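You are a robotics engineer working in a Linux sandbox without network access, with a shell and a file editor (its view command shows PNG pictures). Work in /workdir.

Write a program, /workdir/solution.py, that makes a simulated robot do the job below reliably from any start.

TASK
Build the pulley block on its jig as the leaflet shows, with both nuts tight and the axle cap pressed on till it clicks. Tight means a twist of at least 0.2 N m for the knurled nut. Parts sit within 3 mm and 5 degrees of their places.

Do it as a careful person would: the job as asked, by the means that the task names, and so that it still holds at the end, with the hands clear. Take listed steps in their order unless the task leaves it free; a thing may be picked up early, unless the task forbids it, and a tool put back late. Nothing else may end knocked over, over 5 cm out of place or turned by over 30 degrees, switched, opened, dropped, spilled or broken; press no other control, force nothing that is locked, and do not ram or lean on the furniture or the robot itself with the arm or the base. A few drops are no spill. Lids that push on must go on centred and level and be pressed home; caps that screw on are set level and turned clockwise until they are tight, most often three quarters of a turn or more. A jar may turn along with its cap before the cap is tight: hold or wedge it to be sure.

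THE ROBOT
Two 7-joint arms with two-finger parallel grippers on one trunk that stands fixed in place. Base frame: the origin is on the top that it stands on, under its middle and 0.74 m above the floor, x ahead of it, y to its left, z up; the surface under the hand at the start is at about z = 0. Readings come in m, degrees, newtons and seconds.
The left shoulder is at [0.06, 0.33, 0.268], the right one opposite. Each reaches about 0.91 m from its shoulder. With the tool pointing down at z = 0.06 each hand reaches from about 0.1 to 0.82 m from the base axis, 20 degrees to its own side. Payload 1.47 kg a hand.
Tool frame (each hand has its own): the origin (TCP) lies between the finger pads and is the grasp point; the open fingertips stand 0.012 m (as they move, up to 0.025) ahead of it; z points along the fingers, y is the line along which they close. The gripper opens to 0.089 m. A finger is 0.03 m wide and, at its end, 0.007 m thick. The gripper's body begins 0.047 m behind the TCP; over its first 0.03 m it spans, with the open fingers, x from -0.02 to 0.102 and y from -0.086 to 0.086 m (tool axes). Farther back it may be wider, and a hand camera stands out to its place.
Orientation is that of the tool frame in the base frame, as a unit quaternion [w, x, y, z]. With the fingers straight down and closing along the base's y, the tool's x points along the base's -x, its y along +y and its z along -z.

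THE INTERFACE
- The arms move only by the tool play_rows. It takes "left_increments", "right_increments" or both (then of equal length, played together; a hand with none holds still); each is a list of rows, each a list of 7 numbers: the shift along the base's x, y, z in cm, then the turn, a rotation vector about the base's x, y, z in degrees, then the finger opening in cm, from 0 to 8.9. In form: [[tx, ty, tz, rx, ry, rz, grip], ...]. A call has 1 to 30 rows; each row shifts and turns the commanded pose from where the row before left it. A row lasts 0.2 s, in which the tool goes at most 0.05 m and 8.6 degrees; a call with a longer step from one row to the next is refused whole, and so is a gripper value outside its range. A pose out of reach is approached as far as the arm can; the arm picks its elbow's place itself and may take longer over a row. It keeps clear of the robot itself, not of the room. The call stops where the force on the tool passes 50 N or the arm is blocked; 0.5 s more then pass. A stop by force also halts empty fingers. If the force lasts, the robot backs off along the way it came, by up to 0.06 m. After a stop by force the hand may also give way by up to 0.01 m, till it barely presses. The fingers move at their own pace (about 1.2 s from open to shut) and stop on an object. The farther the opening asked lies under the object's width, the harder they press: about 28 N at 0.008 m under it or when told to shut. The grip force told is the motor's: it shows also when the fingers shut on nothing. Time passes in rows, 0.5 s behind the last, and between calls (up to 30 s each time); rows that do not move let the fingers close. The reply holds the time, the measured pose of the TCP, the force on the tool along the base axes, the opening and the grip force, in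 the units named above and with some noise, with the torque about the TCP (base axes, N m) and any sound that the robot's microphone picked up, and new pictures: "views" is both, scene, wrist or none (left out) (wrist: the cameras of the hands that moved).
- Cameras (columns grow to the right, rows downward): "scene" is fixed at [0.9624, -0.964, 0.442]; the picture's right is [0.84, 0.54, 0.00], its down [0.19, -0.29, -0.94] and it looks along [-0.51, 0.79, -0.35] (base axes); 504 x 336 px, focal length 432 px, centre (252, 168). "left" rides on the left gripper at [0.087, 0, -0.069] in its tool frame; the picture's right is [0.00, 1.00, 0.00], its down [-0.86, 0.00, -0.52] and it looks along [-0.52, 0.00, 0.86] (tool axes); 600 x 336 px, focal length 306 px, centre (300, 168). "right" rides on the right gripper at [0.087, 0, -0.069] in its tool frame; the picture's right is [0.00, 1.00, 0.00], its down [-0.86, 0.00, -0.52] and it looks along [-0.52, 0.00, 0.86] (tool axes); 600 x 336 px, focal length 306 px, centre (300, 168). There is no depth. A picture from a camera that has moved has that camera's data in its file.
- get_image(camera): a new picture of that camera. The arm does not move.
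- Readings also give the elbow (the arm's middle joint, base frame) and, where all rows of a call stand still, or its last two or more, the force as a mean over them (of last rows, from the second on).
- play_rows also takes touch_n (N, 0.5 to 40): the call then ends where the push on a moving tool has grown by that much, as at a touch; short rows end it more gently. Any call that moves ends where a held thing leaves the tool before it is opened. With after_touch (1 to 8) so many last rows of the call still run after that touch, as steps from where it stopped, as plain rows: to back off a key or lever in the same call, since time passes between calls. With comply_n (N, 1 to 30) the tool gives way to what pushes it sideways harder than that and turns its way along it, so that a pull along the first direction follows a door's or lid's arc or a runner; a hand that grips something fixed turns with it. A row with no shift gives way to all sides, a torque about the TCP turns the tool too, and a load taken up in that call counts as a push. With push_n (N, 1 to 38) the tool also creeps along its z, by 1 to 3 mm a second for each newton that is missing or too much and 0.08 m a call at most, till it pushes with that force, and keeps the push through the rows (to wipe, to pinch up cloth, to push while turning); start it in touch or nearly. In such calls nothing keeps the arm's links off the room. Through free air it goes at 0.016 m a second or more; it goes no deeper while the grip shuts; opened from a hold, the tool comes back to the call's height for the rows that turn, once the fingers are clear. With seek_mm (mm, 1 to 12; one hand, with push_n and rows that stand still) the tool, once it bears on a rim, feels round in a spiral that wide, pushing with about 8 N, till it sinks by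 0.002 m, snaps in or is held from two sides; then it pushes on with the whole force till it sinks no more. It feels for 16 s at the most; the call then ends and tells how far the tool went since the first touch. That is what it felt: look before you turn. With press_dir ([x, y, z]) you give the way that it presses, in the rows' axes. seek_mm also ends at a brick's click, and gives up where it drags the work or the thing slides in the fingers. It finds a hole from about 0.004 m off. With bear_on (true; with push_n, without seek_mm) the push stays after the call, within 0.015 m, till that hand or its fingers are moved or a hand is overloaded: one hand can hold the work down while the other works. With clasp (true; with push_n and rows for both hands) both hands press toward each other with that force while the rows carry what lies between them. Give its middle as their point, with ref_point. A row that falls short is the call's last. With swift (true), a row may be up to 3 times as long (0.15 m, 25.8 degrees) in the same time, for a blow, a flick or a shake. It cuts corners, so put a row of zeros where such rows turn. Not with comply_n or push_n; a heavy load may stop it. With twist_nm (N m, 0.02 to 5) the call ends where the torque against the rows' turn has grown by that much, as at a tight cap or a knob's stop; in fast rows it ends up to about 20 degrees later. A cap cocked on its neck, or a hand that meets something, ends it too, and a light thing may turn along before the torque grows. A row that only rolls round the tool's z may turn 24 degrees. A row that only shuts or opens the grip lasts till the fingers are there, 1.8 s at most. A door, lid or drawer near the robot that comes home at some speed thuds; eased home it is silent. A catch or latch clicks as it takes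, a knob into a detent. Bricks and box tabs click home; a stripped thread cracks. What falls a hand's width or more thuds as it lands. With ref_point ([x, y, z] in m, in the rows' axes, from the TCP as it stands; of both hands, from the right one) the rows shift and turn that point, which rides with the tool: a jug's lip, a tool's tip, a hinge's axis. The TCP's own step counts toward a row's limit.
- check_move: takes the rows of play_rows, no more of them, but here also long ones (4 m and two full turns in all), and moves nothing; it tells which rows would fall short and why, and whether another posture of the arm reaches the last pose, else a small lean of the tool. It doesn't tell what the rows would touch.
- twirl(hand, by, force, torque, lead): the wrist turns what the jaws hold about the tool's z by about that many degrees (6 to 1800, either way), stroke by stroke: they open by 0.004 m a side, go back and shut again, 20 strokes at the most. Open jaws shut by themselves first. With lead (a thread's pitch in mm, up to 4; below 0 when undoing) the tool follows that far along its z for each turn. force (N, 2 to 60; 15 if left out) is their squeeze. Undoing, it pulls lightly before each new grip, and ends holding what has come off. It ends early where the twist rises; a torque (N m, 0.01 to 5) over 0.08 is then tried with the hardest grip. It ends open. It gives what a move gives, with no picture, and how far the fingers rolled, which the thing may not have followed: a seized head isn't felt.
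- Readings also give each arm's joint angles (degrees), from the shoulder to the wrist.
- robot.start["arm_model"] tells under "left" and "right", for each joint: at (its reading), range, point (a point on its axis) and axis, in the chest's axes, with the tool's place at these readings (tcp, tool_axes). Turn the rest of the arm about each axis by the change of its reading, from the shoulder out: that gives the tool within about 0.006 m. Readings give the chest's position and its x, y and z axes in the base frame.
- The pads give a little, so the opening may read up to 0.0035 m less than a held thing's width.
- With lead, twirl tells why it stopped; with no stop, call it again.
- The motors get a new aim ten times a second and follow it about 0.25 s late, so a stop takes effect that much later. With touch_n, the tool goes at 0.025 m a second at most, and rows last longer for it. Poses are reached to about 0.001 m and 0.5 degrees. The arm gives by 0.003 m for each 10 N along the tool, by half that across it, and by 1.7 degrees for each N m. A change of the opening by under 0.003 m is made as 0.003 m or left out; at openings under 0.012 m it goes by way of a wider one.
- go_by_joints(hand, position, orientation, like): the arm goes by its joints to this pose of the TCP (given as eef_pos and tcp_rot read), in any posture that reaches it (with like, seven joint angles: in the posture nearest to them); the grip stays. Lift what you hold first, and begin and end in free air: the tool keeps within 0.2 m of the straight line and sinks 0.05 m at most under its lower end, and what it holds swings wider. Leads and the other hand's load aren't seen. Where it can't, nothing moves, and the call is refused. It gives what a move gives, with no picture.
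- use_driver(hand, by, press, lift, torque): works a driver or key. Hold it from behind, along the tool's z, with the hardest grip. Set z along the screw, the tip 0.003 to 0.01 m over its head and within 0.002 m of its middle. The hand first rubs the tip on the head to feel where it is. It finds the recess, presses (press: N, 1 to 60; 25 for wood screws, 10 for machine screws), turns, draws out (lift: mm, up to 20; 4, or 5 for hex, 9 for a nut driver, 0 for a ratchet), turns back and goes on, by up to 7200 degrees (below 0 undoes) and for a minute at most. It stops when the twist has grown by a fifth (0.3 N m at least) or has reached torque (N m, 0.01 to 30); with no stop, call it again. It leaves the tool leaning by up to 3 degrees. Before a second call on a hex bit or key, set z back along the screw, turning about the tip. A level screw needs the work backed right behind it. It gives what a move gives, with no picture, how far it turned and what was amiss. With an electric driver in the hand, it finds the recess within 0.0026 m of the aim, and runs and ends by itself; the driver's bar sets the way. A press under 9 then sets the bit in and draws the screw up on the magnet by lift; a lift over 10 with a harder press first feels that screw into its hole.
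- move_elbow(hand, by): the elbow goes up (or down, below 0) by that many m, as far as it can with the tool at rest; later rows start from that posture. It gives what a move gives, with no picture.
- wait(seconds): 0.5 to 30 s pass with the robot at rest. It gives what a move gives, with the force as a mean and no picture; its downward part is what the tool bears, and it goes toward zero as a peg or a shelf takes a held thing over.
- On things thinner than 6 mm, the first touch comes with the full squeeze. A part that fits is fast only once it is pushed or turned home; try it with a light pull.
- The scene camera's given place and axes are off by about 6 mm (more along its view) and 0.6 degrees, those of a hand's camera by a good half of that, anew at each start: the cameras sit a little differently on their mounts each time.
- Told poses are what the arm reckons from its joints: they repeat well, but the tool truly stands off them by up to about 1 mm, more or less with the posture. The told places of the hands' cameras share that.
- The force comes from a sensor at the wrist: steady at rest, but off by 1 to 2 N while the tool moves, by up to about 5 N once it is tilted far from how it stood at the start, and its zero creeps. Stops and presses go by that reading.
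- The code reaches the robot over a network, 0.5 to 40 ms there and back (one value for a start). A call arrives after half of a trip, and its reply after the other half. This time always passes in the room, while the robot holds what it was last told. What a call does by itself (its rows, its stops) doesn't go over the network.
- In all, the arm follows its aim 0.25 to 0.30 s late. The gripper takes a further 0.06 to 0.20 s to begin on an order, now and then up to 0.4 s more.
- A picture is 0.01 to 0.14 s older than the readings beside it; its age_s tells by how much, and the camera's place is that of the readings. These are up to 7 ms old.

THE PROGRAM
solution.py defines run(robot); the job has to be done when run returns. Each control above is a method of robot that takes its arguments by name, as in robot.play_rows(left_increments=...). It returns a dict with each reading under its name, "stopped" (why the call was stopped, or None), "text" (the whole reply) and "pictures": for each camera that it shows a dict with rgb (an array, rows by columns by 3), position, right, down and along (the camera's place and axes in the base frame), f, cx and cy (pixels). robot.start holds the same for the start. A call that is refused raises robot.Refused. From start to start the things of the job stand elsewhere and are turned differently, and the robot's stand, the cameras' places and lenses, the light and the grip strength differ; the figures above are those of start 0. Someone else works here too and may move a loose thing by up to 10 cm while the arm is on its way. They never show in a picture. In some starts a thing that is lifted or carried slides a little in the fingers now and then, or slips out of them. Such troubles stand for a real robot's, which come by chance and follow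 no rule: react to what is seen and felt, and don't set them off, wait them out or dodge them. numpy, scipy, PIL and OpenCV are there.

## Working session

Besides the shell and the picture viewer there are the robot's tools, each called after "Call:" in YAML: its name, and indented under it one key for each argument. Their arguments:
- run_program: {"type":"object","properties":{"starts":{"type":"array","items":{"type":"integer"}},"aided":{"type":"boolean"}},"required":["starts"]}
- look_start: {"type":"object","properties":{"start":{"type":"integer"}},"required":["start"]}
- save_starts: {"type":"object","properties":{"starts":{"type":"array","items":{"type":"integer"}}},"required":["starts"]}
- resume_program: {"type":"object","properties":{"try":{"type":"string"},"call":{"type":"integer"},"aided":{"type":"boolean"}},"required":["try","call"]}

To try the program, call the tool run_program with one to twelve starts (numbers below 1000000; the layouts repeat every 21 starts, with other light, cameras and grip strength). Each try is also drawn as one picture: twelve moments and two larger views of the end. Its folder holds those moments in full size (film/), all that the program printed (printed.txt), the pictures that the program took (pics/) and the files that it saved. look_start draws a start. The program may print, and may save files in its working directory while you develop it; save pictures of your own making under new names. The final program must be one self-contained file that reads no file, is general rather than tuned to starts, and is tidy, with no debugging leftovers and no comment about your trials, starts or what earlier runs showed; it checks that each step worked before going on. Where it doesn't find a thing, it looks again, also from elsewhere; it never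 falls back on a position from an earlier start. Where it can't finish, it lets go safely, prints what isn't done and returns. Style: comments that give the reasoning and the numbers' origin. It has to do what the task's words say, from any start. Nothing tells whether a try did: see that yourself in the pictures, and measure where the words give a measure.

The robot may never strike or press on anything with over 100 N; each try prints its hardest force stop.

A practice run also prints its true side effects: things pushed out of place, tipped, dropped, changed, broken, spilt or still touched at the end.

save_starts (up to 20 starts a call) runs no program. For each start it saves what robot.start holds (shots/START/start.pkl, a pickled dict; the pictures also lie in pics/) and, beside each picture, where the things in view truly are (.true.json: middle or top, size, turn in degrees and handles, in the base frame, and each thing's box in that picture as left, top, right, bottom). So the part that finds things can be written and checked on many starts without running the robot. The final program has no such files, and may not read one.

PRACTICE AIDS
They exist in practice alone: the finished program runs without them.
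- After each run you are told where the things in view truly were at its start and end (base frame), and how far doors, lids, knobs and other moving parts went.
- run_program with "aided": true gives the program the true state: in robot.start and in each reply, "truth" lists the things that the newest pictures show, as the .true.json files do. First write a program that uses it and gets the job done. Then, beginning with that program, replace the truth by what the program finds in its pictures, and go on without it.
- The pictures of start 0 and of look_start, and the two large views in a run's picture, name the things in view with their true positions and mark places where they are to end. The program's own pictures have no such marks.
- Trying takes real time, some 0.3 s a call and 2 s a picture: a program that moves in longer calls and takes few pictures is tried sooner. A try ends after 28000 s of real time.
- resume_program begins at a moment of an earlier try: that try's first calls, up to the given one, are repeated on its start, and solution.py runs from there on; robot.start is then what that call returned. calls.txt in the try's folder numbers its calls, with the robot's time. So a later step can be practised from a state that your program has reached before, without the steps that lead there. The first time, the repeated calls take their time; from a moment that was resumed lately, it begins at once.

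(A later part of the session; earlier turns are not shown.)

Call:
run_program:
  starts: [38,39,43,61,105,44,49,53,56,47,54,62]
  aided: true

```text
start 38: the program ran to its end; ended at 1474 s after 705 calls; force stops 0; side effects: none; picture: runs/021_start38/film.png
truly, at the start (base frame, m): bronze bush middle [0.417, 0.037, 0.008], turned 69.0 degrees; iron sheave middle [0.352, 0.089, 0.007], turned -156.0 degrees; steel spacer middle [0.508, 0.496, 0.008], turned 159.0 degrees; steel spacer middle [0.574, 0.193, 0.008], turned -85.0 degrees; divider plate middle [0.53, -0.235, 0.02], turned 84.0 degrees; bronze bush middle [0.635, 0.189, 0.008], turned -50.0 degrees; iron sheave middle [0.337, 0.394, 0.007], turned 176.0 degrees; load hook middle [0.482, -0.383, 0.008], turned 102.0 degrees; rope eye middle [0.231, -0.257, 0.008], turned -140.0 degrees; divider plate middle [0.445, -0.22, 0.02], turned 91.0 degrees; bronze bush middle [0.558, 0.485, 0.008], turned 169.0 degrees; iron sheave middle [0.36, 0.498, 0.007], turned -16.0 degrees; steel spacer middle [0.39, 0.209, 0.008], turned 107.0 degrees; steel spacer middle [0.477, 0.381, 0.008], turned -79.0 degrees; outer cheek middle [0.368, -0.205, 0.02], turned 92.0 degrees; flat washer middle [0.384, -0.081, 0.016], turned 89.0 degrees
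truly, at the end (base frame, m): iron sheave middle [0.48, 0.05, 0.035], turned 160.0 degrees; divider plate middle [0.48, 0.05, 0.046], turned 89.0 degrees; iron sheave middle [0.48, 0.05, 0.054], turned 71.0 degrees; load hook middle [0.481, 0.141, 0.055], turned 90.0 degrees; rope eye middle [0.48, -0.015, 0.055], turned 89.0 degrees; divider plate middle [0.481, 0.05, 0.064], turned 90.0 degrees; iron sheave middle [0.481, 0.049, 0.073], turned -135.0 degrees; outer cheek middle [0.481, 0.05, 0.084], turned 89.0 degrees; knurled nut middle [0.481, 0.098, 0.095], turned 33.0 degrees; knurled nut middle [0.48, 0.002, 0.095], turned -159.0 degrees; axle cap middle [0.48, 0.05, 0.094], turned 81.0 degrees
rope eye on the right stud at 47 mm: a finger has met something
rope eye on the right stud at 47 mm: a finger has met something
rope eye on the right stud at 47 mm: the rope eye is not where it was seen
rope eye on the right stud at 47 mm: stopped in row 6 (right hand): the held thing left the tool; the commanded pose is now the measured one
The pulley block is built.
t 1473.8 calls 705 pics 112

start 39: the program ran to its end; ended at 1452 s after 839 calls; force stops 0; side effects: none; picture: runs/021_start39/film.png
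truly, at the start (base frame, m): bronze bush middle [0.3, 0.283, 0.008], turned 46.0 degrees; iron sheave middle [0.402, 0.412, 0.007], turned 20.0 degrees; steel spacer middle [0.385, 0.147, 0.008], turned 147.0 degrees; steel spacer middle [0.394, 0.063, 0.008], turned 154.0 degrees; divider plate middle [0.534, -0.22, 0.02], turned 88.0 degrees; bronze bush middle [0.607, 0.287, 0.008], turned -117.0 degrees; iron sheave middle [0.48, 0.299, 0.007], turned 95.0 degrees; load hook middle [0.56, -0.37, 0.008], turned -160.0 degrees; rope eye middle [0.406, -0.35, 0.008], turned 69.0 degrees; divider plate middle [0.445, -0.22, 0.02], turned 91.0 degrees; bronze bush middle [0.618, 0.374, 0.008], turned -78.0 degrees; iron sheave middle [0.614, 0.218, 0.007], turned -19.0 degrees; steel spacer middle [0.603, 0.136, 0.008], turned 81.0 degrees; steel spacer middle [0.578, 0.336, 0.008], turned 64.0 degrees; outer cheek middle [0.368, -0.208, 0.02], turned 90.0 degrees; flat washer middle [0.383, -0.085, 0.016], turned 90.0 degrees
truly, at the end (base frame, m): iron sheave middle [0.48, 0.049, 0.054], turned -85.0 degrees; divider plate middle [0.48, 0.05, 0.046], turned 90.0 degrees; iron sheave middle [0.48, 0.05, 0.035], turned 5.0 degrees; load hook middle [0.481, 0.141, 0.055], turned 90.0 degrees; rope eye middle [0.48, -0.015, 0.055], turned 89.0 degrees; divider plate middle [0.48, 0.05, 0.065], turned 90.0 degrees; iron sheave middle [0.48, 0.049, 0.073], turned -94.0 degrees; steel spacer middle [0.48, 0.002, 0.074], turned 6.0 degrees; steel spacer middle [0.481, 0.002, 0.036], turned -22.0 degrees; outer cheek middle [0.48, 0.051, 0.084], turned 90.0 degrees; flat washer middle [0.481, 0.002, 0.087], turned -180.0 degrees; flat washer middle [0.388, -0.042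, 0.006], turned 77.0 degrees; knurled nut middle [0.614, -0.051, 0.007], turned -1.0 degrees; knurled nut middle [0.578, 0.011, 0.007], turned 111.0 degrees; axle cap middle [0.514, 0.442, 0.008], turned -42.0 degrees
bush on the axle at 66 mm: the jaws have not closed on the bush
while getting clear: stopped in row 1 (left hand): the held thing left the tool; the commanded pose is now the measured one
washer on the left stud at 86 mm: stopped in row 4 (left hand): the held thing left the tool; the commanded pose is now the measured one
washer on the left stud at 86 mm: the jaws have not closed on the washer
Stopped: the washer on the left stud at 86 mm has not worked in 15 goes. Not done: washer on the left stud at 86 mm; nut on the right stud at 88 mm; nut on the left stud at 88 mm; cap on the axle at 86 mm.
t 1451.8 calls 839 pics 128

start 43: the program ran to its end; ended at 1318 s after 603 calls; force stops 0; side effects: none; picture: runs/021_start43/film.png
truly, at the start (base frame, m): bronze bush middle [0.286, 0.401, 0.008], turned -21.0 degrees; iron sheave middle [0.489, 0.29, 0.007], turned 96.0 degrees; steel spacer middle [0.6, 0.407, 0.008], turned -81.0 degrees; steel spacer middle [0.357, 0.394, 0.008], turned -17.0 degrees; divider plate middle [0.545, -0.207, 0.02], turned 86.0 degrees; bronze bush middle [0.361, 0.103, 0.008], turned -42.0 degrees; iron sheave middle [0.378, 0.193, 0.007], turned -106.0 degrees; load hook middle [0.499, -0.382, 0.008], turned 67.0 degrees; rope eye middle [0.592, -0.123, 0.008], turned 71.0 degrees; divider plate middle [0.445, -0.22, 0.02], turned 91.0 degrees; bronze bush middle [0.379, 0.431, 0.008], turned 23.0 degrees; iron sheave middle [0.461, 0.423, 0.007], turned -44.0 degrees; steel spacer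 middle [0.636, 0.365, 0.008], turned -162.0 degrees; steel spacer middle [0.526, 0.392, 0.008], turned -102.0 degrees; outer cheek middle [0.356, -0.22, 0.02], turned 90.0 degrees; flat washer middle [0.393, -0.068, 0.006], turned 90.0 degrees
truly, at the end (base frame, m): iron sheave middle [0.48, 0.051, 0.054], turned 6.0 degrees; divider plate middle [0.48, 0.051, 0.046], turned 90.0 degrees; iron sheave middle [0.48, 0.05, 0.035], turned -166.0 degrees; load hook middle [0.48, 0.141, 0.055], turned 91.0 degrees; rope eye middle [0.48, -0.015, 0.055], turned 90.0 degrees; divider plate middle [0.481, 0.051, 0.064], turned 90.0 degrees; iron sheave middle [0.48, 0.05, 0.073], turned -149.0 degrees; steel spacer middle [0.481, 0.098, 0.074], turned 159.0 degrees; outer cheek middle [0.481, 0.05, 0.084], turned 90.0 degrees; knurled nut middle [0.48, 0.002, 0.095], turned 172.0 degrees; knurled nut middle [0.48, 0.098, 0.095], turned 166.0 degrees; axle cap middle [0.48, 0.05, 0.094], turned 26.0 degrees
rope eye on the right stud at 47 mm: stopped in row 2 (right hand): the held thing left the tool; the commanded pose is now the measured one
The pulley block is built.
t 1317.7 calls 603 pics 94

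start 61: the program ran to its end; ended at 1298 s after 776 calls; force stops 0; side effects: none; picture: runs/021_start61/film.png
truly, at the start (base frame, m): bronze bush middle [0.574, 0.327, 0.008], turned 0.0 degrees; iron sheave middle [0.607, -0.03, 0.007], turned -71.0 degrees; steel spacer middle [0.401, 0.298, 0.008], turned 26.0 degrees; divider plate middle [0.541, -0.237, 0.02], turned 86.0 degrees; bronze bush middle [0.565, 0.142, 0.008], turned 85.0 degrees; iron sheave middle [0.481, 0.353, 0.007], turned 52.0 degrees; load hook middle [0.465, -0.388, 0.008], turned -80.0 degrees; rope eye middle [0.224, -0.298, 0.008], turned 0.0 degrees; divider plate middle [0.455, -0.205, 0.02], turned 92.0 degrees; iron sheave middle [0.519, 0.479, 0.007], turned 33.0 degrees; steel spacer middle [0.632, 0.084, 0.008], turned 54.0 degrees; steel spacer middle [0.323, 0.097, 0.008], turned 175.0 degrees; outer cheek middle [0.356, -0.22, 0.02], turned 90.0 degrees; flat washer middle [0.383, -0.085, 0.016], turned 90.0 degrees; flat washer middle [0.389, -0.044, 0.006], turned 86.0 degrees; knurled nut middle [0.613, 0.235, 0.007], turned -106.0 degrees
truly, at the end (base frame, m): iron sheave middle [0.481, 0.049, 0.054], turned -12.0 degrees; divider plate middle [0.481, 0.05, 0.046], turned 90.0 degrees; iron sheave middle [0.48, 0.05, 0.035], turned -38.0 degrees; load hook middle [0.48, 0.14, 0.055], turned 90.0 degrees; rope eye middle [0.48, -0.016, 0.055], turned 90.0 degrees; divider plate middle [0.481, 0.05, 0.065], turned 90.0 degrees; iron sheave middle [0.48, 0.05, 0.073], turned -73.0 degrees; outer cheek middle [0.481, 0.05, 0.084], turned 90.0 degrees; flat washer middle [0.48, 0.002, 0.087], turned -155.0 degrees; flat washer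 middle [0.389, -0.042, 0.006], turned 85.0 degrees; knurled nut middle [0.613, 0.235, 0.007], turned -106.0 degrees; knurled nut middle [0.536, 0.261, 0.007], turned -126.0 degrees; axle cap middle [0.376, 0.083, 0.008], turned -168.0 degrees
rope eye on the right stud at 47 mm: the rope eye is not where it was seen
washer on the left stud at 86 mm: the washer is not where it was seen
washer on the left stud at 86 mm: the washer is not where it was seen
washer on the left stud at 86 mm: the washer is not where it was seen
washer on the left stud at 86 mm: the washer is not where it was seen
washer on the left stud at 86 mm: the washer is not where it was seen
washer on the left stud at 86 mm: the washer lies where the fingers do not get at it
washer on the left stud at 86 mm: the washer is not where it was seen
washer on the left stud at 86 mm: the washer is not where it was seen
washer on the left stud at 86 mm: the washer is not where it was seen
washer on the left stud at 86 mm: the washer lies where the fingers do not get at it
washer on the left stud at 86 mm: the washer is not where it was seen
washer on the left stud at 86 mm: the washer is not where it was seen
Stopped: the washer on the left stud at 86 mm has not worked in 15 goes. Not done: washer on the left stud at 86 mm; nut on the right stud at 88 mm; nut on the left stud at 88 mm; cap on the axle at 86 mm.
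t 1297.8 calls 776 pics 180

start 105: the program ran to its end; ended at 1418 s after 646 calls; force stops 0; side effects: none; picture: runs/021_start105/film.png
truly, at the start (base frame, m): bronze bush middle [0.501, 0.453, 0.008], turned 101.0 degrees; iron sheave middle [0.603, 0.053, 0.007], turned -113.0 degrees; steel spacer middle [0.354, 0.012, 0.008], turned -101.0 degrees; steel spacer middle [0.578, 0.339, 0.008], turned -153.0 degrees; divider plate middle [0.526, -0.336, 0.02], turned 85.0 degrees; iron sheave middle [0.615, 0.245, 0.007], turned 108.0 degrees; load hook middle [0.553, -0.521, 0.008], turned -58.0 degrees; rope eye middle [0.357, -0.572, 0.008], turned 78.0 degrees; divider plate middle [0.445, -0.305, 0.02], turned 88.0 degrees; iron sheave middle [0.354, 0.186, 0.007], turned -162.0 degrees; steel spacer middle [0.387, 0.399, 0.008], turned -156.0 degrees; steel spacer middle [0.434, 0.166, 0.008], turned -85.0 degrees; outer cheek middle [0.366, -0.336, 0.02], turned 88.0 degrees; flat washer middle [0.383, -0.185, 0.016], turned 90.0 degrees; flat washer middle [0.382, -0.125, 0.016], turned 89.0 degrees; knurled nut middle [0.48, 0.245, 0.007], turned 111.0 degrees
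truly, at the end (base frame, m): iron sheave middle [0.48, -0.05, 0.035], turned -169.0 degrees; divider plate middle [0.48, -0.05, 0.046], turned 89.0 degrees; iron sheave middle [0.48, -0.051, 0.073], turned 32.0 degrees; load hook middle [0.481, 0.041, 0.055], turned 89.0 degrees; rope eye middle [0.479, -0.115, 0.055], turned 88.0 degrees; divider plate middle [0.48, -0.051, 0.064], turned 90.0 degrees; iron sheave middle [0.48, -0.05, 0.054], turned 138.0 degrees; outer cheek middle [0.48, -0.05, 0.084], turned 89.0 degrees; flat washer middle [0.48, -0.098, 0.087], turned 179.0 degrees; flat washer middle [0.48, -0.002, 0.087], turned -2.0 degrees; knurled nut middle [0.48, -0.002, 0.095], turned -35.0 degrees; knurled nut middle [0.479, -0.098, 0.095], turned 40.0 degrees; axle cap middle [0.626, 0.165, 0.008], turned -43.0 degrees
divider on the axle at 63 mm: stopped in row 3 (right hand): the held thing left the tool; the commanded pose is now the measured one
nut on the right stud at 88 mm: the jaws have not closed on the nut
cap on the axle at 86 mm: the cap lies where the fingers do not get at it
cap on the axle at 86 mm: the cap lies where the fingers do not get at it
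cap on the axle at 86 mm: the cap lies where the fingers do not get at it
cap on the axle at 86 mm: the cap lies where the fingers do not get at it
cap on the axle at 86 mm: the cap lies where the fingers do not get at it
cap on the axle at 86 mm: the cap lies where the fingers do not get at it
cap on the axle at 86 mm: the cap lies where the fingers do not get at it
cap on the axle at 86 mm: the cap lies where the fingers do not get at it
cap on the axle at 86 mm: the cap lies where the fingers do not get at it
cap on the axle at 86 mm: the cap lies where the fingers do not get at it
cap on the axle at 86 mm: the cap lies where the fingers do not get at it
cap on the axle at 86 mm: the cap lies where the fingers do not get at it
cap on the axle at 86 mm: the cap lies where the fingers do not get at it
Stopped: the cap on the axle at 86 mm has not worked in 15 goes. Not done: cap on the axle at 86 mm.
t 1418.3 calls 646 pics 135

start 44: the program ran to its end; ended at 1160 s after 521 calls; force stops 0; side effects: none; picture: runs/021_start44/film.png
truly, at the start (base frame, m): bronze bush middle [0.431, 0.382, 0.008], turned 68.0 degrees; iron sheave middle [0.563, 0.4, 0.007], turned -64.0 degrees; steel spacer middle [0.357, 0.019, 0.008], turned -19.0 degrees; steel spacer middle [0.601, 0.091, 0.008], turned 111.0 degrees; divider plate middle [0.534, -0.22, 0.02], turned 88.0 degrees; bronze bush middle [0.35, 0.146, 0.008], turned -163.0 degrees; iron sheave middle [0.461, 0.305, 0.007], turned -34.0 degrees; load hook middle [0.403, -0.383, 0.008], turned 7.0 degrees; rope eye middle [0.289, -0.368, 0.008], turned -173.0 degrees; divider plate middle [0.442, -0.233, 0.02], turned 93.0 degrees; bronze bush middle [0.628, 0.202, 0.008], turned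 -103.0 degrees; iron sheave middle [0.298, 0.508, 0.007], turned -50.0 degrees; steel spacer middle [0.311, 0.304, 0.008], turned -40.0 degrees; steel spacer middle [0.486, 0.367, 0.008], turned -12.0 degrees; outer cheek middle [0.356, -0.22, 0.02], turned 90.0 degrees; flat washer middle [0.38, -0.084, 0.016], turned 93.0 degrees
truly, at the end (base frame, m): divider plate middle [0.48, 0.049, 0.046], turned 89.0 degrees; load hook middle [0.48, 0.141, 0.055], turned 89.0 degrees; rope eye middle [0.48, -0.015, 0.055], turned 89.0 degrees; divider plate middle [0.481, 0.05, 0.064], turned 90.0 degrees; outer cheek middle [0.481, 0.05, 0.084], turned 90.0 degrees; knurled nut middle [0.48, 0.002, 0.095], turned 66.0 degrees; knurled nut middle [0.48, 0.098, 0.095], turned 160.0 degrees; axle cap middle [0.48, 0.05, 0.094], turned -26.0 degrees
The pulley block is built.
t 1160.0 calls 521 pics 84

start 49: the program ran to its end; ended at 1282 s after 580 calls; force stops 0; side effects: none; picture: runs/021_start49/film.png
truly, at the start (base frame, m): bronze bush middle [0.59, 0.063, 0.008], turned -54.0 degrees; iron sheave middle [0.332, 0.271, 0.007], turned -29.0 degrees; steel spacer middle [0.442, 0.148, 0.008], turned 134.0 degrees; steel spacer middle [0.408, 0.119, 0.008], turned 125.0 degrees; divider plate middle [0.534, -0.32, 0.02], turned 88.0 degrees; bronze bush middle [0.351, 0.444, 0.008], turned 97.0 degrees; iron sheave middle [0.369, 0.049, 0.007], turned 0.0 degrees; load hook middle [0.392, -0.453, 0.008], turned 25.0 degrees; rope eye middle [0.227, -0.353, 0.008], turned -142.0 degrees; divider plate middle [0.445, -0.32, 0.02], turned 91.0 degrees; bronze bush middle [0.611, 0.324, 0.008], turned -110.0 degrees; iron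 sheave middle [0.44, 0.266, 0.007], turned -179.0 degrees; steel spacer middle [0.479, 0.18, 0.008], turned -137.0 degrees; outer cheek middle [0.356, -0.32, 0.02], turned 90.0 degrees; flat washer middle [0.378, -0.171, 0.011], turned 88.0 degrees; flat washer middle [0.383, -0.125, 0.016], turned 90.0 degrees
truly, at the end (base frame, m): iron sheave middle [0.48, -0.052, 0.054], turned -105.0 degrees; divider plate middle [0.48, -0.051, 0.046], turned 90.0 degrees; bronze bush middle [0.48, -0.051, 0.074], turned -9.0 degrees; iron sheave middle [0.48, -0.052, 0.035], turned -45.0 degrees; load hook middle [0.481, 0.04, 0.055], turned 90.0 degrees; rope eye middle [0.48, -0.116, 0.055], turned 89.0 degrees; divider plate middle [0.481, -0.051, 0.064], turned 90.0 degrees; iron sheave middle [0.481, -0.051, 0.073], turned 105.0 degrees; steel spacer middle [0.481, -0.003, 0.074], turned 79.0 degrees; outer cheek middle [0.481, -0.052, 0.084], turned 90.0 degrees; knurled nut middle [0.48, -0.003, 0.095], turned -22.0 degrees; knurled nut middle [0.48, -0.099, 0.095], turned -69.0 degrees; axle cap middle [0.48, -0.051, 0.094], turned 29.0 degrees
The pulley block is built.
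t 1281.8 calls 580 pics 91

start 53: the program ran to its end; ended at 1369 s after 663 calls; force stops 0; side effects: none; picture: runs/021_start53/film.png
truly, at the start (base frame, m): bronze bush middle [0.262, 0.405, 0.008], turned -91.0 degrees; iron sheave middle [0.592, 0.238, 0.007], turned -152.0 degrees; steel spacer middle [0.381, 0.378, 0.008], turned -82.0 degrees; steel spacer middle [0.364, 0.104, 0.008], turned -125.0 degrees; divider plate middle [0.532, -0.252, 0.02], turned 88.0 degrees; bronze bush middle [0.322, 0.239, 0.008], turned 12.0 degrees; iron sheave middle [0.4, 0.194, 0.007], turned 20.0 degrees; load hook middle [0.53, -0.453, 0.008], turned -86.0 degrees; rope eye middle [0.447, -0.356, 0.008], turned 2.0 degrees; divider plate middle [0.454, -0.288, 0.02], turned 90.0 degrees; bronze bush middle [0.566, 0.024, 0.008], turned -107.0 degrees; iron sheave middle [0.508, 0.329, 0.007], turned 67.0 degrees; steel spacer middle [0.245, 0.253, 0.008], turned -107.0 degrees; steel spacer middle [0.636, 0.431, 0.008], turned 10.0 degrees; outer cheek middle [0.356, -0.27, 0.02], turned 90.0 degrees; flat washer middle [0.383, -0.135, 0.016], turned 90.0 degrees
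truly, at the end (base frame, m): divider plate middle [0.48, -0.001, 0.064], turned 90.0 degrees; load hook middle [0.48, 0.09, 0.055], turned 91.0 degrees; rope eye middle [0.48, -0.066, 0.055], turned 90.0 degrees; divider plate middle [0.48, -0.001, 0.046], turned 90.0 degrees; outer cheek middle [0.48, -0.001, 0.084], turned 90.0 degrees; knurled nut middle [0.48, -0.049, 0.095], turned 21.0 degrees; knurled nut middle [0.48, 0.047, 0.095], turned -117.0 degrees; axle cap middle [0.48, -0.001, 0.094], turned 69.0 degrees
sheave on the axle at 28 mm: a finger has met something
divider on the axle at 63 mm: stopped (right hand): the held thing left the tool; the commanded pose is now the measured one
nut on the left stud at 88 mm: the nut has not come tight: it turns too hard, or the strokes slip, at about 0.24 N m
The pulley block is built.
t 1368.8 calls 663 pics 120

start 56: the program ran to its end; ended at 1190 s after 554 calls; force stops 0; side effects: none; picture: runs/021_start56/film.png
truly, at the start (base frame, m): bronze bush middle [0.533, 0.415, 0.008], turned -126.0 degrees; iron sheave middle [0.357, 0.226, 0.007], turned 42.0 degrees; steel spacer middle [0.379, 0.135, 0.008], turned 165.0 degrees; steel spacer middle [0.394, 0.483, 0.008], turned 110.0 degrees; divider plate middle [0.534, -0.12, 0.02], turned 88.0 degrees; bronze bush middle [0.432, 0.561, 0.008], turned 61.0 degrees; iron sheave middle [0.383, 0.365, 0.007], turned -89.0 degrees; load hook middle [0.606, 0.045, 0.008], turned 0.0 degrees; rope eye middle [0.477, -0.229, 0.008], turned -29.0 degrees; divider plate middle [0.457, -0.105, 0.02], turned 89.0 degrees; bronze bush middle [0.358, 0.468, 0.008], turned -97.0 degrees; iron sheave middle [0.367, 0.583, 0.007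], turned 26.0 degrees; steel spacer middle [0.261, 0.4, 0.008], turned 66.0 degrees; steel spacer middle [0.554, 0.352, 0.008], turned -38.0 degrees; outer cheek middle [0.356, -0.12, 0.02], turned 90.0 degrees; flat washer middle [0.383, 0.015, 0.016], turned 90.0 degrees
truly, at the end (base frame, m): iron sheave middle [0.479, 0.15, 0.054], turned -34.0 degrees; divider plate middle [0.48, 0.151, 0.046], turned 90.0 degrees; iron sheave middle [0.48, 0.15, 0.035], turned -179.0 degrees; load hook middle [0.48, 0.241, 0.055], turned 90.0 degrees; rope eye middle [0.48, 0.085, 0.055], turned 90.0 degrees; divider plate middle [0.479, 0.15, 0.064], turned 90.0 degrees; iron sheave middle [0.48, 0.15, 0.073], turned -109.0 degrees; outer cheek middle [0.48, 0.15, 0.084], turned 90.0 degrees; knurled nut middle [0.48, 0.198, 0.095], turned -176.0 degrees; knurled nut middle [0.48, 0.102, 0.095], turned 51.0 degrees; axle cap middle [0.48, 0.15, 0.094], turned 131.0 degrees; studded block cheek middle [0.48, 0.15, 0.061], turned 90.0 degrees
The pulley block is built.
t 1190.0 calls 554 pics 88

start 47: the program ran to its end; ended at 1773 s after 759 calls; force stops 0; side effects: none; picture: runs/021_start47/film.png
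truly, at the start (base frame, m): bronze bush middle [0.486, 0.457, 0.008], turned 0.0 degrees; iron sheave middle [0.603, 0.131, 0.007], turned -100.0 degrees; steel spacer middle [0.407, 0.163, 0.008], turned -27.0 degrees; steel spacer middle [0.547, 0.457, 0.008], turned 27.0 degrees; divider plate middle [0.534, -0.22, 0.02], turned 88.0 degrees; bronze bush middle [0.334, 0.503, 0.008], turned -75.0 degrees; iron sheave middle [0.358, 0.366, 0.007], turned -9.0 degrees; load hook middle [0.598, -0.039, 0.008], turned 121.0 degrees; rope eye middle [0.268, -0.343, 0.008], turned -119.0 degrees; divider plate middle [0.454, -0.234, 0.02], turned 94.0 degrees; bronze bush middle [0.355, 0.296, 0.008], turned 126.0 degrees; iron sheave middle [0.225, 0.318, 0.007], turned -41.0 degrees; steel spacer middle [0.326, 0.12, 0.008], turned -9.0 degrees; steel spacer middle [0.365, 0.435, 0.008], turned 74.0 degrees; outer cheek middle [0.356, -0.22, 0.02], turned 90.0 degrees; flat washer middle [0.382, -0.068, 0.006], turned 92.0 degrees
truly, at the end (base frame, m): iron sheave middle [0.48, 0.051, 0.054], turned -175.0 degrees; divider plate middle [0.48, 0.05, 0.046], turned 90.0 degrees; iron sheave middle [0.48, 0.05, 0.073], turned -99.0 degrees; load hook middle [0.481, 0.141, 0.055], turned 90.0 degrees; rope eye middle [0.48, -0.014, 0.055], turned 90.0 degrees; divider plate middle [0.481, 0.051, 0.064], turned 90.0 degrees; iron sheave middle [0.48, 0.051, 0.035], turned -162.0 degrees; outer cheek middle [0.481, 0.051, 0.084], turned 89.0 degrees; flat washer middle [0.382, -0.027, 0.016], turned 104.0 degrees; knurled nut middle [0.48, 0.003, 0.093], turned 114.0 degrees; knurled nut middle [0.48, 0.099, 0.095], turned 168.0 degrees; axle cap middle [0.48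, 0.051, 0.094], turned -128.0 degrees
rope eye on the right stud at 47 mm: the rope eye is not where it was seen
bush on the axle at 66 mm: stopped in row 3 (left hand): the held thing left the tool; the commanded pose is now the measured one
washer on the left stud at 86 mm: stopped in row 5 (right hand): the held thing left the tool; the commanded pose is now the measured one
washer on the left stud at 86 mm: stopped in row 4 (right hand): the held thing left the tool; the commanded pose is now the measured one
washer on the left stud at 86 mm: the washer is not where it was seen
washer on the left stud at 86 mm: the washer is not where it was seen
nut on the left stud at 88 mm: stopped in row 4 (left hand): the held thing left the tool; the commanded pose is now the measured one
The pulley block is built.
t 1773.4 calls 759 pics 138

start 54: the program ran to its end; ended at 1254 s after 535 calls; force stops 0; side effects: none; picture: runs/021_start54/film.png
truly, at the start (base frame, m): bronze bush middle [0.572, -0.013, 0.008], turned -132.0 degrees; iron sheave middle [0.385, 0.251, 0.007], turned 72.0 degrees; steel spacer middle [0.627, 0.011, 0.008], turned -6.0 degrees; steel spacer middle [0.483, 0.386, 0.008], turned 73.0 degrees; divider plate middle [0.547, -0.283, 0.02], turned 90.0 degrees; bronze bush middle [0.331, -0.046, 0.008], turned -20.0 degrees; iron sheave middle [0.618, 0.396, 0.007], turned 123.0 degrees; load hook middle [0.584, -0.487, 0.008], turned -95.0 degrees; rope eye middle [0.386, -0.413, 0.008], turned 173.0 degrees; divider plate middle [0.435, -0.286, 0.02], turned 93.0 degrees; bronze bush middle [0.454, 0.27, 0.008], turned -24.0 degrees; iron sheave middle [0.409, 0.401, 0.007], turned -76.0 degrees; steel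 spacer middle [0.55, 0.264, 0.008], turned -175.0 degrees; steel spacer middle [0.567, 0.039, 0.008], turned 48.0 degrees; outer cheek middle [0.356, -0.27, 0.02], turned 90.0 degrees; flat washer middle [0.382, -0.134, 0.016], turned 90.0 degrees
truly, at the end (base frame, m): iron sheave middle [0.48, 0.0, 0.035], turned -4.0 degrees; divider plate middle [0.481, 0.0, 0.046], turned 90.0 degrees; iron sheave middle [0.48, 0.001, 0.054], turned 33.0 degrees; load hook middle [0.48, 0.092, 0.055], turned 90.0 degrees; rope eye middle [0.48, -0.065, 0.055], turned 90.0 degrees; divider plate middle [0.48, 0.0, 0.064], turned 91.0 degrees; iron sheave middle [0.48, 0.0, 0.073], turned 179.0 degrees; outer cheek middle [0.481, 0.0, 0.084], turned 90.0 degrees; knurled nut middle [0.48, -0.048, 0.095], turned 165.0 degrees; knurled nut middle [0.48, 0.048, 0.095], turned 8.0 degrees; axle cap middle [0.48, 0.0, 0.094], turned 177.0 degrees
The pulley block is built.
t 1254.4 calls 535 pics 86

start 62: the program ran to its end; ended at 1349 s after 604 calls; force stops 0; side effects: none; picture: runs/021_start62/film.png
truly, at the start (base frame, m): bronze bush middle [0.583, -0.035, 0.008], turned 46.0 degrees; iron sheave middle [0.59, 0.204, 0.007], turned 139.0 degrees; steel spacer middle [0.497, 0.395, 0.008], turned -44.0 degrees; steel spacer middle [0.643, 0.074, 0.008], turned -180.0 degrees; divider plate middle [0.529, -0.205, 0.02], turned 90.0 degrees; bronze bush middle [0.394, 0.234, 0.008], turned 145.0 degrees; iron sheave middle [0.299, 0.402, 0.007], turned 98.0 degrees; load hook middle [0.432, -0.382, 0.008], turned 146.0 degrees; rope eye middle [0.221, -0.262, 0.008], turned -111.0 degrees; divider plate middle [0.445, -0.22, 0.02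], turned 91.0 degrees; bronze bush middle [0.376, 0.437, 0.008], turned 81.0 degrees; iron sheave middle [0.582, 0.469, 0.007], turned 44.0 degrees; steel spacer middle [0.641, 0.347, 0.008], turned 87.0 degrees; steel spacer middle [0.51, 0.248, 0.008], turned 115.0 degrees; outer cheek middle [0.356, -0.22, 0.02], turned 90.0 degrees; flat washer middle [0.376, -0.068, 0.006], turned 85.0 degrees
truly, at the end (base frame, m): divider plate middle [0.48, 0.051, 0.046], turned 90.0 degrees; load hook middle [0.48, 0.142, 0.055], turned 90.0 degrees; rope eye middle [0.48, -0.015, 0.055], turned 90.0 degrees; divider plate middle [0.481, 0.051, 0.064], turned 89.0 degrees; outer cheek middle [0.48, 0.05, 0.084], turned 89.0 degrees; knurled nut middle [0.48, 0.002, 0.095], turned 58.0 degrees; knurled nut middle [0.48, 0.098, 0.095], turned 162.0 degrees; axle cap middle [0.48, 0.05, 0.094], turned 23.0 degrees
The pulley block is built.
t 1349.1 calls 604 pics 99
```

```bash
cd /workdir/dev; python s.py 021 16 39/16 61/16 105/19 47/16 | cut -c1-330
```

```text
## 021_start39 16 washer
   ch(393 -46 15)s0.79 Gl(393 -46 36 y-90 t180)o34 c18 C71[(390 -43 5)s0.87] Gl(390 -53 31 y90 t125)o31 c77 C73[(390 -43 5)s0.47] Gl(390 -54 31 y90 t125)o31 c71 took =>  stopped in row 4 (left hand): the held 
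   S75[(388 -40 5)s0.79 (481 3 87 y0 t4)s0.55]T(480 2 87 t0) ch(388 -40 5)s0.79 Gr(388 -52 30 y90 t120)o31 c85 C77[(389 -40 5)s0.43] Gr(389 -53 30 y90 t120)o31 c81 took rest(383 -38 43 y89 t120) => None
   ch(481 3 87 y0 t4)s0.55 Gr(479 -9 112 y83 t120)o31 c67 C79[(481 3 88)s0.70]T(480 2 87 t0) Gr(481 -9 113 y90 t120)o31 c65 =>  the jaws have not closed on the washer
   S81[(388 -40 5)s0.66]T(481 2 87 t0) ch(388 -40 5)s0.66 Gr(388 -53 30 y90 t120)o31 c98 C83[(389 -40 5)s0.44] G- => False
   ch(384 -24 13)s0.40 Gr(384 -24 34 y180 t180)o34 c5 C85[(389 -40 5)s0.81] Gr(389 -53 30 y90 t120)o31 c84 C87[(389 -40 5)s0.46] Gr(389 -53 30 y90 t120)o31 c81 took rest(383 -38 43 y89 t120) => None
   ch(384 -25 13)s0.40 Gr(384 -25 33 y180 t180)o34 c5 C89[(389 -40 5)s0.77] Gr(389 -53 30 y90 t120)o31 c84 C91[(389 -40 5)s0.45] Gr(389 -53 30 y90 t120)o31 c81 took rest(383 -37 43 y89 t119) => None
   ch(384 -24 13)s0.40 Gr(384 -24 33 y180 t180)o34 c6 C93[(389 -40 5)s0.82] Gr(389 -53 30 y90 t120)o31 c85 C95[(389 -40 5)s0.46] Gr(389 -53 30 y90 t120)o31 c81 took rest(383 -37 43 y89 t120) => None
   ch(384 -24 13)s0.40 Gr(384 -24 34 y180 t180)o34 c6 C97[(389 -40 5)s0.81] Gr(389 -53 30 y90 t120)o31 c84 C99[(389 -40 5)s0.45] Gr(389 -53 30 y90 t120)o31 c81 took rest(383 -37 43 y89 t120) => None
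   ch(383 -24 13)s0.40 Gr(383 -24 34 y180 t180)o34 c5 C101[(389 -40 5)s0.83] Gr(389 -53 30 y90 t120)o31 c84 C103[(389 -40 5)s0.43] Gr(389 -53 30 y90 t120)o31 c82 took rest(383 -37 43 y90 t119) => None
   ch(383 -25 14)s0.40 Gr(383 -25 34 y180 t180)o34 c5 C105[(389 -40 5)s0.83] Gr(389 -53 30 y90 t120)o31 c84 C107[(389 -40 5)s0.43] Gr(389 -53 30 y90 t120)o31 c81 took rest(383 -38 43 y89 t119) => None
   ch(384 -24 13)s0.40 Gr(384 -24 34 y180 t180)o34 c5 C109[(389 -40 5)s0.81] Gr(389 -53 30 y90 t120)o31 c84 C111[(389 -40 5)s0.43] Gr(389 -53 30 y90 t120)o31 c81 took rest(383 -37 43 y89 t119) => None
   ch(384 -25 13)s0.40 Gr(384 -25 34 y180 t180)o34 c5 C113[(389 -40 5)s0.79] Gr(389 -53 30 y90 t120)o31 c84 C115[(389 -40 5)s0.45] Gr(389 -52 30 y90 t120)o31 c82 took rest(383 -37 43 y90 t120) => None
   ch(383 -25 13)s0.40 Gr(383 -25 34 y180 t180)o34 c5 C117[(389 -40 5)s0.84] Gr(389 -53 30 y90 t120)o31 c83 C119[(389 -40 5)s0.45] Gr(389 -53 30 y90 t120)o31 c81 took rest(383 -37 43 y90 t120) => None
   ch(383 -24 13)s0.40 Gr(383 -24 34 y180 t180)o34 c5 C121[(389 -40 5)s0.81] Gr(389 -53 30 y90 t120)o31 c83 C123[(389 -40 5)s0.44] Gr(389 -53 30 y90 t120)o31 c80 took rest(383 -38 43 y89 t120) => None
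   ch(383 -25 13)s0.40 Gr(383 -25 33 y180 t180)o34 c5 C125[(389 -40 5)s0.82] Gr(389 -53 30 y90 t120)o31 c84 C127[(389 -40 5)s0.45] Gr(389 -53 30 y90 t120)o31 c80 took rest(383 -38 43 y90 t119) => None
## 021_start61 16 washer
   ch(394 -47 15)s0.75 Gl(394 -47 36 y-90 t180)o34 c18 C101[(389 -43 5)s0.80]T(389 -44 6 t0) Gl(389 -54 31 y90 t125)o31 c78 C103[(388 -44 5)s0.47]T(389 -44 6 t0) Gl(388 -54 31 y90 t125)o31 c71 took rest(383 -38 42 y89 t125) => None
   ch(383 -26 14)s0.40 Gr(383 -26 34 y180 t180)o34 c5 C105[(390 -42 5)s0.84]T(389 -42 6 t0) Gr(390 -55 30 y90 t120)o31 c73 C107[(389 -42 5)s0.45]T(389 -42 6 t0) Gr(389 -55 30 y90 t120)o31 c69 took rest(383 -38 43 y90 t119) => None
   ch(383 -26 13)s0.40 Gr(383 -26 33 y180 t180)o34 c5 C109[(390 -42 5)s0.85]T(389 -42 6 t0) Gr(390 -55 30 y90 t120)o31 c73 C111[(388 -42 5)s0.44]T(389 -42 6 t0) Gr(388 -55 30 y90 t120)o31 c69 took rest(383 -99 42 y89 t120) => None
   ch(382 -85 13)s0.40 Gr(382 -85 34 y0 t180)o34 c2 C113[] =>  the washer is not where it was seen
   S115[(389 -42 5)s0.73 (476 -31 64 y-4 t34)s0.35]T(480 2 87 t0)T(389 -42 6 t0) ch(476 -31 64 y-4 t34)s0.35 Gl(467 -38 81 y-61 t145)o34 c29 C117[]T(480 2 87 t0) =>  the washer is not where it was seen
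   S119[(388 -41 5)s0.80]T(480 2 87 t0)T(389 -42 6 t0) S121[(388 -41 5)s0.79 (480 2 87 y0 t2)s0.63]T(480 2 87 t0)T(389 -42 6 t0) ch(480 2 87 y0 t2)s0.63 Gr(486 -8 112 y124 t120)o31 c67 C123[]T(480 2 87 t0) =>  the washer is not where it was seen
   S125[(390 -42 5)s0.68]T(480 2 87 t0)T(389 -42 6 t0) S127[(389 -42 5)s0.69]T(480 2 87 t0)T(389 -42 6 t0) S129[(389 -42 5)s0.81 (481 1 87 y-0 t3)s0.60 (500 58 87 y-2 t27)s0.38]T(480 2 87 t0)T(389 -42 6 t0) ch(481 1 87 y-0 t3)s0.60 Gr(469 7 112 y-26 t120)o31 c66 C131[]T(480 2 87 t0) =>  the washer is not where it was seen
   S133[(390 -42 5)s0.67]T(480 2 87 t0)T(389 -42 6 t0) S135[(389 -42 5)s0.69 (481 1 87 y-0 t3)s0.65]T(480 2 87 t0)T(389 -42 6 t0) ch(481 1 87 y-0 t3)s0.65 Gl(487 12 112 y-121 t120)o31 c68 C137[]T(480 2 87 t0) =>  the washer is not where it was seen
   S139[(388 -41 5)s0.79]T(480 2 87 t0)T(389 -42 6 t0) S141[(388 -41 5)s0.79]T(480 2 87 t0)T(389 -42 6 t0) S143[(389 -41 5)s0.69]T(480 2 87 t0)T(389 -42 6 t0) S145[(389 -41 5)s0.69]T(480 2 87 t0)T(389 -42 6 t0) S147[]T(480 2 87 t0) S149[(389 -40 5)s0.88 (475 -23 58 y0 t14)s0.31]T(480 2 87 t0)T(389 -42 6 t0) ch(475 -23 58 y0 t14)
   S151[(388 -41 5)s0.82 (480 2 88)s0.53]T(480 2 87 t0)T(389 -42 6 t0) ch(480 2 88)s0.53 Gl(468 -1 113 y15 t120)o31 c66 C153[]T(480 2 87 t0) =>  the washer is not where it was seen
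   S155[(388 -41 5)s0.74 (480 2 88)s0.55]T(480 2 87 t0)T(389 -42 6 t0) ch(480 2 88)s0.55 Gl(474 -8 113 y60 t120)o31 c68 C157[]T(480 2 87 t0) =>  the washer is not where it was seen
   S159[(388 -41 5)s0.79]T(480 2 87 t0)T(389 -42 6 t0) S161[(388 -41 5)s0.77]T(480 2 87 t0)T(389 -42 6 t0) S163[(480 2 88 y0 t3)s0.68 (389 -41 5)s0.65]T(480 2 87 t0)T(389 -42 6 t0) ch(480 2 88 y0 t3)s0.68 Gr(475 14 112 y-70 t120)o31 c69 C165[]T(480 2 87 t0) =>  the washer is not where it was seen
   S167[(389 -42 5)s0.67]T(480 2 87 t0)T(389 -42 6 t0) S169[(389 -42 5)s0.66 (481 1 88 y-0 t3)s0.64]T(480 2 87 t0)T(389 -42 6 t0) ch(481 1 88 y-0 t3)s0.64 =>  the washer lies where the fingers do no
   S171[(389 -42 5)s0.65 (481 1 88)s0.57]T(480 2 87 t0)T(389 -42 6 t0) ch(481 1 88)s0.57 Gr(491 -0 114 y165 t125)o31 c71 C173[]T(480 2 87 t0) =>  the washer is not where it was seen
   S175[(389 -42 5)s0.69]T(480 2 87 t0)T(389 -42 6 t0) S177[(389 -42 5)s0.67 (481 1 88 y-0 t3)s0.65]T(480 2 87 t0)T(389 -42 6 t0) ch(481 1 88 y-0 t3)s0.65 Gl(493 6 112 y-154 t120)o31 c69 C179[]T(480 2 87 t0) =>  the washer is not where it was seen
## 021_start105 19 cap
   ch(625 163 7)s0.71 G- => None
   S90[]T(626 165 8 t0) S92[]T(626 165 8 t0) S94[]T(626 165 8 t0) S96[]T(626 165 8 t0) S98[]T(626 165 8 t0) S100[]T(626 165 8 t0) S102[(477 -125 44)s0.38] ch(477 -125 44)s0.38 G- =>  the cap lies where the fingers do not g
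   S104[(484 -123 51 y2 t20)s0.44] ch(484 -123 51 y2 t20)s0.44 G- =>  the cap lies where the fingers do not g
   S106[(482 -123 48 y-3 t20)s0.37] ch(482 -123 48 y-3 t20)s0.37 G- =>  the cap lies where the fingers do not g
   S108[] S110[] S112[(477 -124 46 y-0 t16)s0.38] ch(477 -124 46 y-0 t16)s0.38 =>  the cap lies where the fingers do not g
   S114[(484 -123 51 y1 t20)s0.45] ch(484 -123 51 y1 t20)s0.45 G- =>  the cap lies where the fingers do not g
   S116[(483 -123 49 y-2 t21)s0.38] ch(483 -123 49 y-2 t21)s0.38 G- =>  the cap lies where the fingers do not g
   S118[(483 -122 50 y-2 t20)s0.39] ch(483 -122 50 y-2 t20)s0.39 G- =>  the cap lies where the fingers do not g
   S120[] S122[(481 -125 48 y2 t18)s0.38] ch(481 -125 48 y2 t18)s0.38 =>  the cap lies where the fingers do not g
   S124[(476 -124 43 y0 t20)s0.32] ch(476 -124 43 y0 t20)s0.32 G- =>  the cap lies where the fingers do not g
   S126[(484 -123 51 y-2 t20)s0.42] ch(484 -123 51 y-2 t20)s0.42 G- =>  the cap lies where the fingers do not g
   S128[(482 -124 47 y4 t20)s0.36] ch(482 -124 47 y4 t20)s0.36 G- =>  the cap lies where the fingers do not g
   S130[(474 -130 55 y33 t90)s0.33] ch(474 -130 55 y33 t90)s0.33 drag[right (474 -130 88 y-120 t180) [-0.023 -0.039  0.   ]] => None
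   S132[(479 -125 44 y-0 t11)s0.40] ch(479 -125 44 y-0 t11)s0.40 G- =>  the cap lies where the fingers do not g
   S134[(479 -124 46 y-6 t19)s0.35] ch(479 -124 46 y-6 t19)s0.35 G- =>  the cap lies where the fingers do not g
## 021_start47 16 washer
   ch(386 -70 15)s0.77 Gr(386 -60 36 y90 t180)o34 c43 C79[(381 -68 5)s0.84]T(382 -68 6 t0) Gr(381 -55 30 y-90 t120)o31 c72 C81[(382 -67 5)s0.46]T(382 -68 6 t0) Gr(382 -54 30 y-90 t120)o31 c64 took =>  stopped in row 5 (right hand): the held
   S83[(381 -69 5)s0.85]T(382 -69 6 t0)T(480 2 87 t0) ch(381 -69 5)s0.85 Gr(381 -56 30 y-90 t120)o31 c81 C85[(382 -68 5)s0.45]T(382 -69 6 t0) Gr(382 -55 30 y-90 t120)o31 c73 took =>  stopped in row 4 (right hand): the held
   S87[(380 -69 5)s0.83 (481 -30 64 y3 t24)s0.32]T(381 -69 6 t0)T(480 2 87 t0) ch(380 -69 5)s0.83 Gr(380 -56 30 y-90 t120)o31 c89 C89[(381 -68 5)s0.45]T(381 -69 6 t0) Gr(381 -55 30 y-90 t120)o31 c81 took rest(382 -12 39 y-89 t120) => None
   ch(481 -30 64 y3 t24)s0.32 Gr(485 -42 89 y109 t120)o31 c79 C91[(473 -25 62 y3 t20)s0.32]T(480 2 87 t0) Gr(466 -23 81 y68 t160)o34 c33 C93[]T(480 2 87 t0) =>  the washer is not where it was seen
   S95[(381 -27 15)s0.83]T(382 -27 16 t0)T(480 2 87 t0) S97[(381 -27 15)s0.76]T(382 -27 16 t0)T(480 2 87 t0) S99[(381 -27 15)s0.87 (478 1 88)s0.56 (496 58 89 y-2 t27)s0.36]T(382 -27 16 t0)T(480 2 87 t0) ch(478 1 88)s0.56 Gl(465 -1 113 y15 t120)o31 c66 C101[(480 1 88)s0.69]T(480 2 87 t0) Gl(468 -2 113 y15 t120)o31 c64 took rest(3
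   ch(496 58 89 y-2 t27)s0.36 Gr(505 64 109 y33 t180)o34 c49 C103[] =>  the washer is not where it was seen
   S105[(380 -88 15)s0.69 (381 -27 15)s0.68]T(382 -27 16 t0)T(382 -86 16 t0) S107[(381 -27 15)s0.77 (380 -87 15)s0.76]T(382 -27 16 t0)T(382 -86 16 t0) S109[(382 -27 15)s0.83]T(382 -27 16 t0)T(382 -86 16 t0) S111[(504 57 90 y2 t22)s0.45 (488 -25 63)s0.35] ch(504 57 90 y2 t22)s0.45 Gr(506 57 113 y-11 t157)o34 c51 C113[(496 58 87 y
   ch(380 -87 15)s0.76 Gr(380 -87 36 y0 t180)o34 c4 C119[(380 -86 15)s0.73]T(382 -86 16 t0) Gr(380 -86 36 y0 t180)o34 c2 took thr-0.0009 => True
```

```bash
cd /workdir/runs; for r in 021_start* 020_start* 019* ; do [ -f $r/log.txt ] && grep -A4 -E "press \[ 2 3\]" $r/log.txt | grep -E "take|left the tool" | sed -E 's/cpu.*//; s/washer\([^)]*\)s0.00//' | awk -v r=$r '{print r, $0}' | cut -c1-120; done | awk '{k=$1; c[k]++; if (c[k]<=5) print}' | head -70; grep -n -B1 -A12 "pic 73$" 021_start39/log.txt | cut -c1-200
```

```text
021_start39 [722s c437] take  -> None (391.2 -54.3 32.0 y89.9 t125.0) w22.9 F[ 0.7 -2.   2.1]   
021_start39 [723s c438]    play_rows stopped in row 4 (left hand): the held thing left the tool; the commanded pose is n
021_start39 [723s c438] attempt [ washer on the left stud at 86 mm] RAISED stopped in row 4 (left hand): the held thing 
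021_start39 [769s c458] take  -> None (389.6 -53.5 33.1 y90.7 t120.1) w19.7 F[-0.4  0.4  2.5]   
021_start39 [807s c480] take  RAISED the jaws have not closed on the washer
021_start43 [752s c447]    play_rows stopped in row 4 (left hand): the held thing left the tool; the commanded pose is n
021_start43 [752s c447] take  -> None (392.4 -72.1 35.3 y90.1 t139.9) w20.2 F[ 0.6 -0.3  1.3]   
021_start43 [810s c479] take  -> None (390.7 -53.5 31.8 y-75.2 t120.1) w22.3 F[ 0.4 -0.6  2.2]   
021_start47 [778s c486] take  -> None (382.8 -53.5 29.9 y-90.5 t120.0) w22.1 F[-1.   1.   2.3]   
021_start47 [779s c487]    play_rows stopped in row 5 (right hand): the held thing left the tool; the commanded pose is 
021_start47 [779s c487] attempt [ washer on the left stud at 86 mm] RAISED stopped in row 5 (right hand): the held thing
021_start47 [819s c506] take  -> None (382.8 -54.2 30.4 y-89.6 t120.1) w22.8 F[-0.6  1.2  2.3]   
021_start47 [820s c507]    play_rows stopped in row 4 (right hand): the held thing left the tool; the commanded pose is 
021_start54 [690s c417] take  -> None (380.8 -104.5 30.7 y90.4 t119.8) w22.9 F[-0.1  0.7  2.8]   
021_start56 [702s c438] take  -> None (374.8 41.8 31.8 y90.6 t120.1) w23.9 F[ 0.1 -0.4  2.5]   
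021_start61 [859s c527]    play_rows stopped in row 4 (left hand): the held thing left the tool; the commanded pose is n
021_start61 [859s c527] take  -> None (388.8 -56.3 32.9 y89.9 t125.1) w20.0 F[ 0.9 -0.6  0.1]   
021_start61 [916s c559] take  -> None (389.6 -55.5 33.2 y90.2 t119.9) w20.5 F[0.  0.4 2. ]   
021_start61 [969s c590] take  -> None (389.1 -55.7 32.6 y90.5 t120.1) w20.0 F[ 0.3 -0.1  2.2]   
021_start62 [775s c459] take  -> None (375.9 -55.7 30.6 y-89.6 t119.9) w22.7 F[-0.7 -0.2  1.9]   
020_start10 [2421s c1377] take  -> None (402.6 28.0 26.2 y74.8 t120.1) w23.3 F[ 1.1 -1.1  1.9]   
020_start10 [2538s c1441] take  -> None (446.0 -244.8 26.5 y90.0 t124.7) w22.9 F[-0.2  0.1  1.6]   
020_start10 [2581s c1463] take  -> None (375.7 -155.7 30.6 y90.2 t119.9) w23.3 F[0.8 0.9 1.6]   
020_start10 [2850s c1617] take  -> None (402.5 -86.3 28.1 y0.2 t129.9) w21.8 F[ 0.4 -0.8  2.2]   
020_start10 [2982s c1685] take  -> None (487.9 -86.9 111.4 y-119.6 t119.8) w23.3 F[-0.1 -0.2  0.4]   
020_start12 [2435s c1441] take  -> None (353.3 -114.8 28.9 y179.9 t139.9) w21.8 F[0.2 1.2 3.2]   
020_start15 [3454s c2094] take  -> None (310.1 -66.0 26.7 y105.2 t124.8) w22.3 F[-0.7  1.   4. ]   
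020_start15 [3934s c2362] take  -> None (378.7 -72.0 40.1 y-59.8 t120.1) w23.0 F[0.4 3.3 2. ]   
020_start16 [2743s c1512]    play_rows stopped in row 4 (left hand): the held thing left the tool; the commanded pose is
020_start16 [2743s c1512] take  -> None (347.6 -77.4 30.7 y179.9 t140.0) w19.5 F[-0.1  1.8  2.2]   
020_start16 [2810s c1549] take  -> None (347.3 -78.4 30.2 y180.0 t139.9) w21.5 F[-0.3  0.6  3.7]   
020_start16 [2811s c1550]    play_rows stopped in row 4 (right hand): the held thing left the tool; the commanded pose i
020_start16 [2811s c1550] attempt [ washer on the right stud at 86 mm] RAISED stopped in row 4 (right hand): the held th
020_start20 [2169s c1289] take  -> None (430.8 -3.9 50.1 y-44.9 t119.9) w22.3 F[ 0.5 -1.   3.7]   
020_start20 [2211s c1311] take  -> None (375.1 -55.5 31.0 y-90.2 t120.0) w23.2 F[-0.6  0.3  3.4]   
020_start20 [2212s c1312]    play_rows stopped in row 4 (right hand): the held thing left the tool; the commanded pose i
020_start20 [2212s c1312] attempt [ washer on the right stud at 86 mm] RAISED stopped in row 4 (right hand): the held th
020_start20 [2212s c1312] PRINT washer on the right stud at 86 mm: stopped in row 4 (right hand): the held thing left th
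020_start3 [2144s c1208] take  -> None (352.9 -84.2 28.9 y179.9 t140.1) w22.1 F[ 0.2 -0.6  2.8]   
020_start3 [2278s c1283] take  -> None (330.8 -50.7 25.6 y105.1 t120.0) w22.3 F[-1.4 -0.5  2.4]   
020_start5 [1927s c1081] take  -> None (382.1 -53.3 30.8 y-90.0 t119.9) w21.9 F[0.3 1.7 1. ]   
020_start5 [1928s c1082]    play_rows stopped in row 4 (right hand): the held thing left the tool; the commanded pose is
020_start5 [1928s c1082] attempt [ washer on the left stud at 86 mm] RAISED stopped in row 4 (right hand): the held thin
020_start5 [1928s c1082] PRINT washer on the left stud at 86 mm: stopped in row 4 (right hand): the held thing left the 
020_start5 [1974s c1101] take  RAISED the jaws have not closed on the washer
020_start6 [2169s c1263] take  -> None (347.1 -107.8 30.2 y179.9 t140.2) w21.1 F[ 1.4 -0.1  3.7]   
020_start6 [2170s c1264]    play_rows stopped in row 4 (right hand): the held thing left the tool; the commanded pose is
020_start6 [2170s c1264] attempt [ washer on the right stud at 86 mm] RAISED stopped in row 4 (right hand): the held thi
020_start6 [2170s c1264] PRINT washer on the right stud at 86 mm: stopped in row 4 (right hand): the held thing left the
020_start6 [2207s c1283]    play_rows stopped in row 4 (right hand): the held thing left the tool; the commanded pose is
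020_start9 [3361s c2086] take  -> None (388.3 -155.5 32.9 y90.1 t119.8) w19.9 F[-1.9  0.   0.8]   
020_start9 [3832s c2301] take  -> None (388.3 -155.4 32.9 y89.9 t119.9) w19.6 F[-1.3 -0.3  0.4]   
329-[703s c428] pic 72
330:[707s c431] pic 73
331-[707s c431] study [ [ ] washer [ 0.39  -0.043  0.006] 0.0250 (390.2 -43.3 5.8 y-0.0 t0.0)] -> [washer(390.5 -43.5 5.8 y-0.0 t0.0)s0.47]  cpu0.2
332-[707s c431] plan_grasp  -> Gleft(390.5 -54.1 31.6 y90.0 t125.0)o31 c71  cpu5.8
333-[717s c434] lower  -> -0.0001 (390.6 -54.0 35.2 y89.7 t125.1) w31.3 F[ 0.1 -1.5 -0.6] None  cpu0.0
334-[720s c436] press [ 2 3] -> None (391.0 -54.2 31.7 y89.8 t125.0) w31.6 F[-0.3 -0.9  2.4] None  cpu0.0
335-[722s c437] press [ 2 3] -> None (391.2 -54.3 32.0 y89.9 t125.0) w22.9 F[ 0.7 -2.   2.1] None  cpu0.0
336-[722s c437] take  -> None (391.2 -54.3 32.0 y89.9 t125.0) w22.9 F[ 0.7 -2.   2.1] washer(-15.3 0.0 23.9 y90.0 t125.0)s0.00  cpu0.0
337-[723s c438]    play_rows stopped in row 4 (left hand): the held thing left the tool; the commanded pose is now the measured one  [[0.3905, -0.0539, 0.0375]]
338-[723s c438] attempt [ washer on the left stud at 86 mm] RAISED stopped in row 4 (left hand): the held thing left the tool; the commanded pose is now the measured one
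339-[725s c440] recover [] -> None  cpu0.0
340-[732s c443] pic 74
341-[735s c445] pic 75
342-[735s c445] study [ [ ] washer [ 0.39  -0.054  0.   ] 0.2000] -> [washer(388.7 -40.0 5.8 y0.0 t0.0)s0.79 washer(481.1 3.2 87.9 y0.1 t4.1)s0.55]  cpu0.4
```

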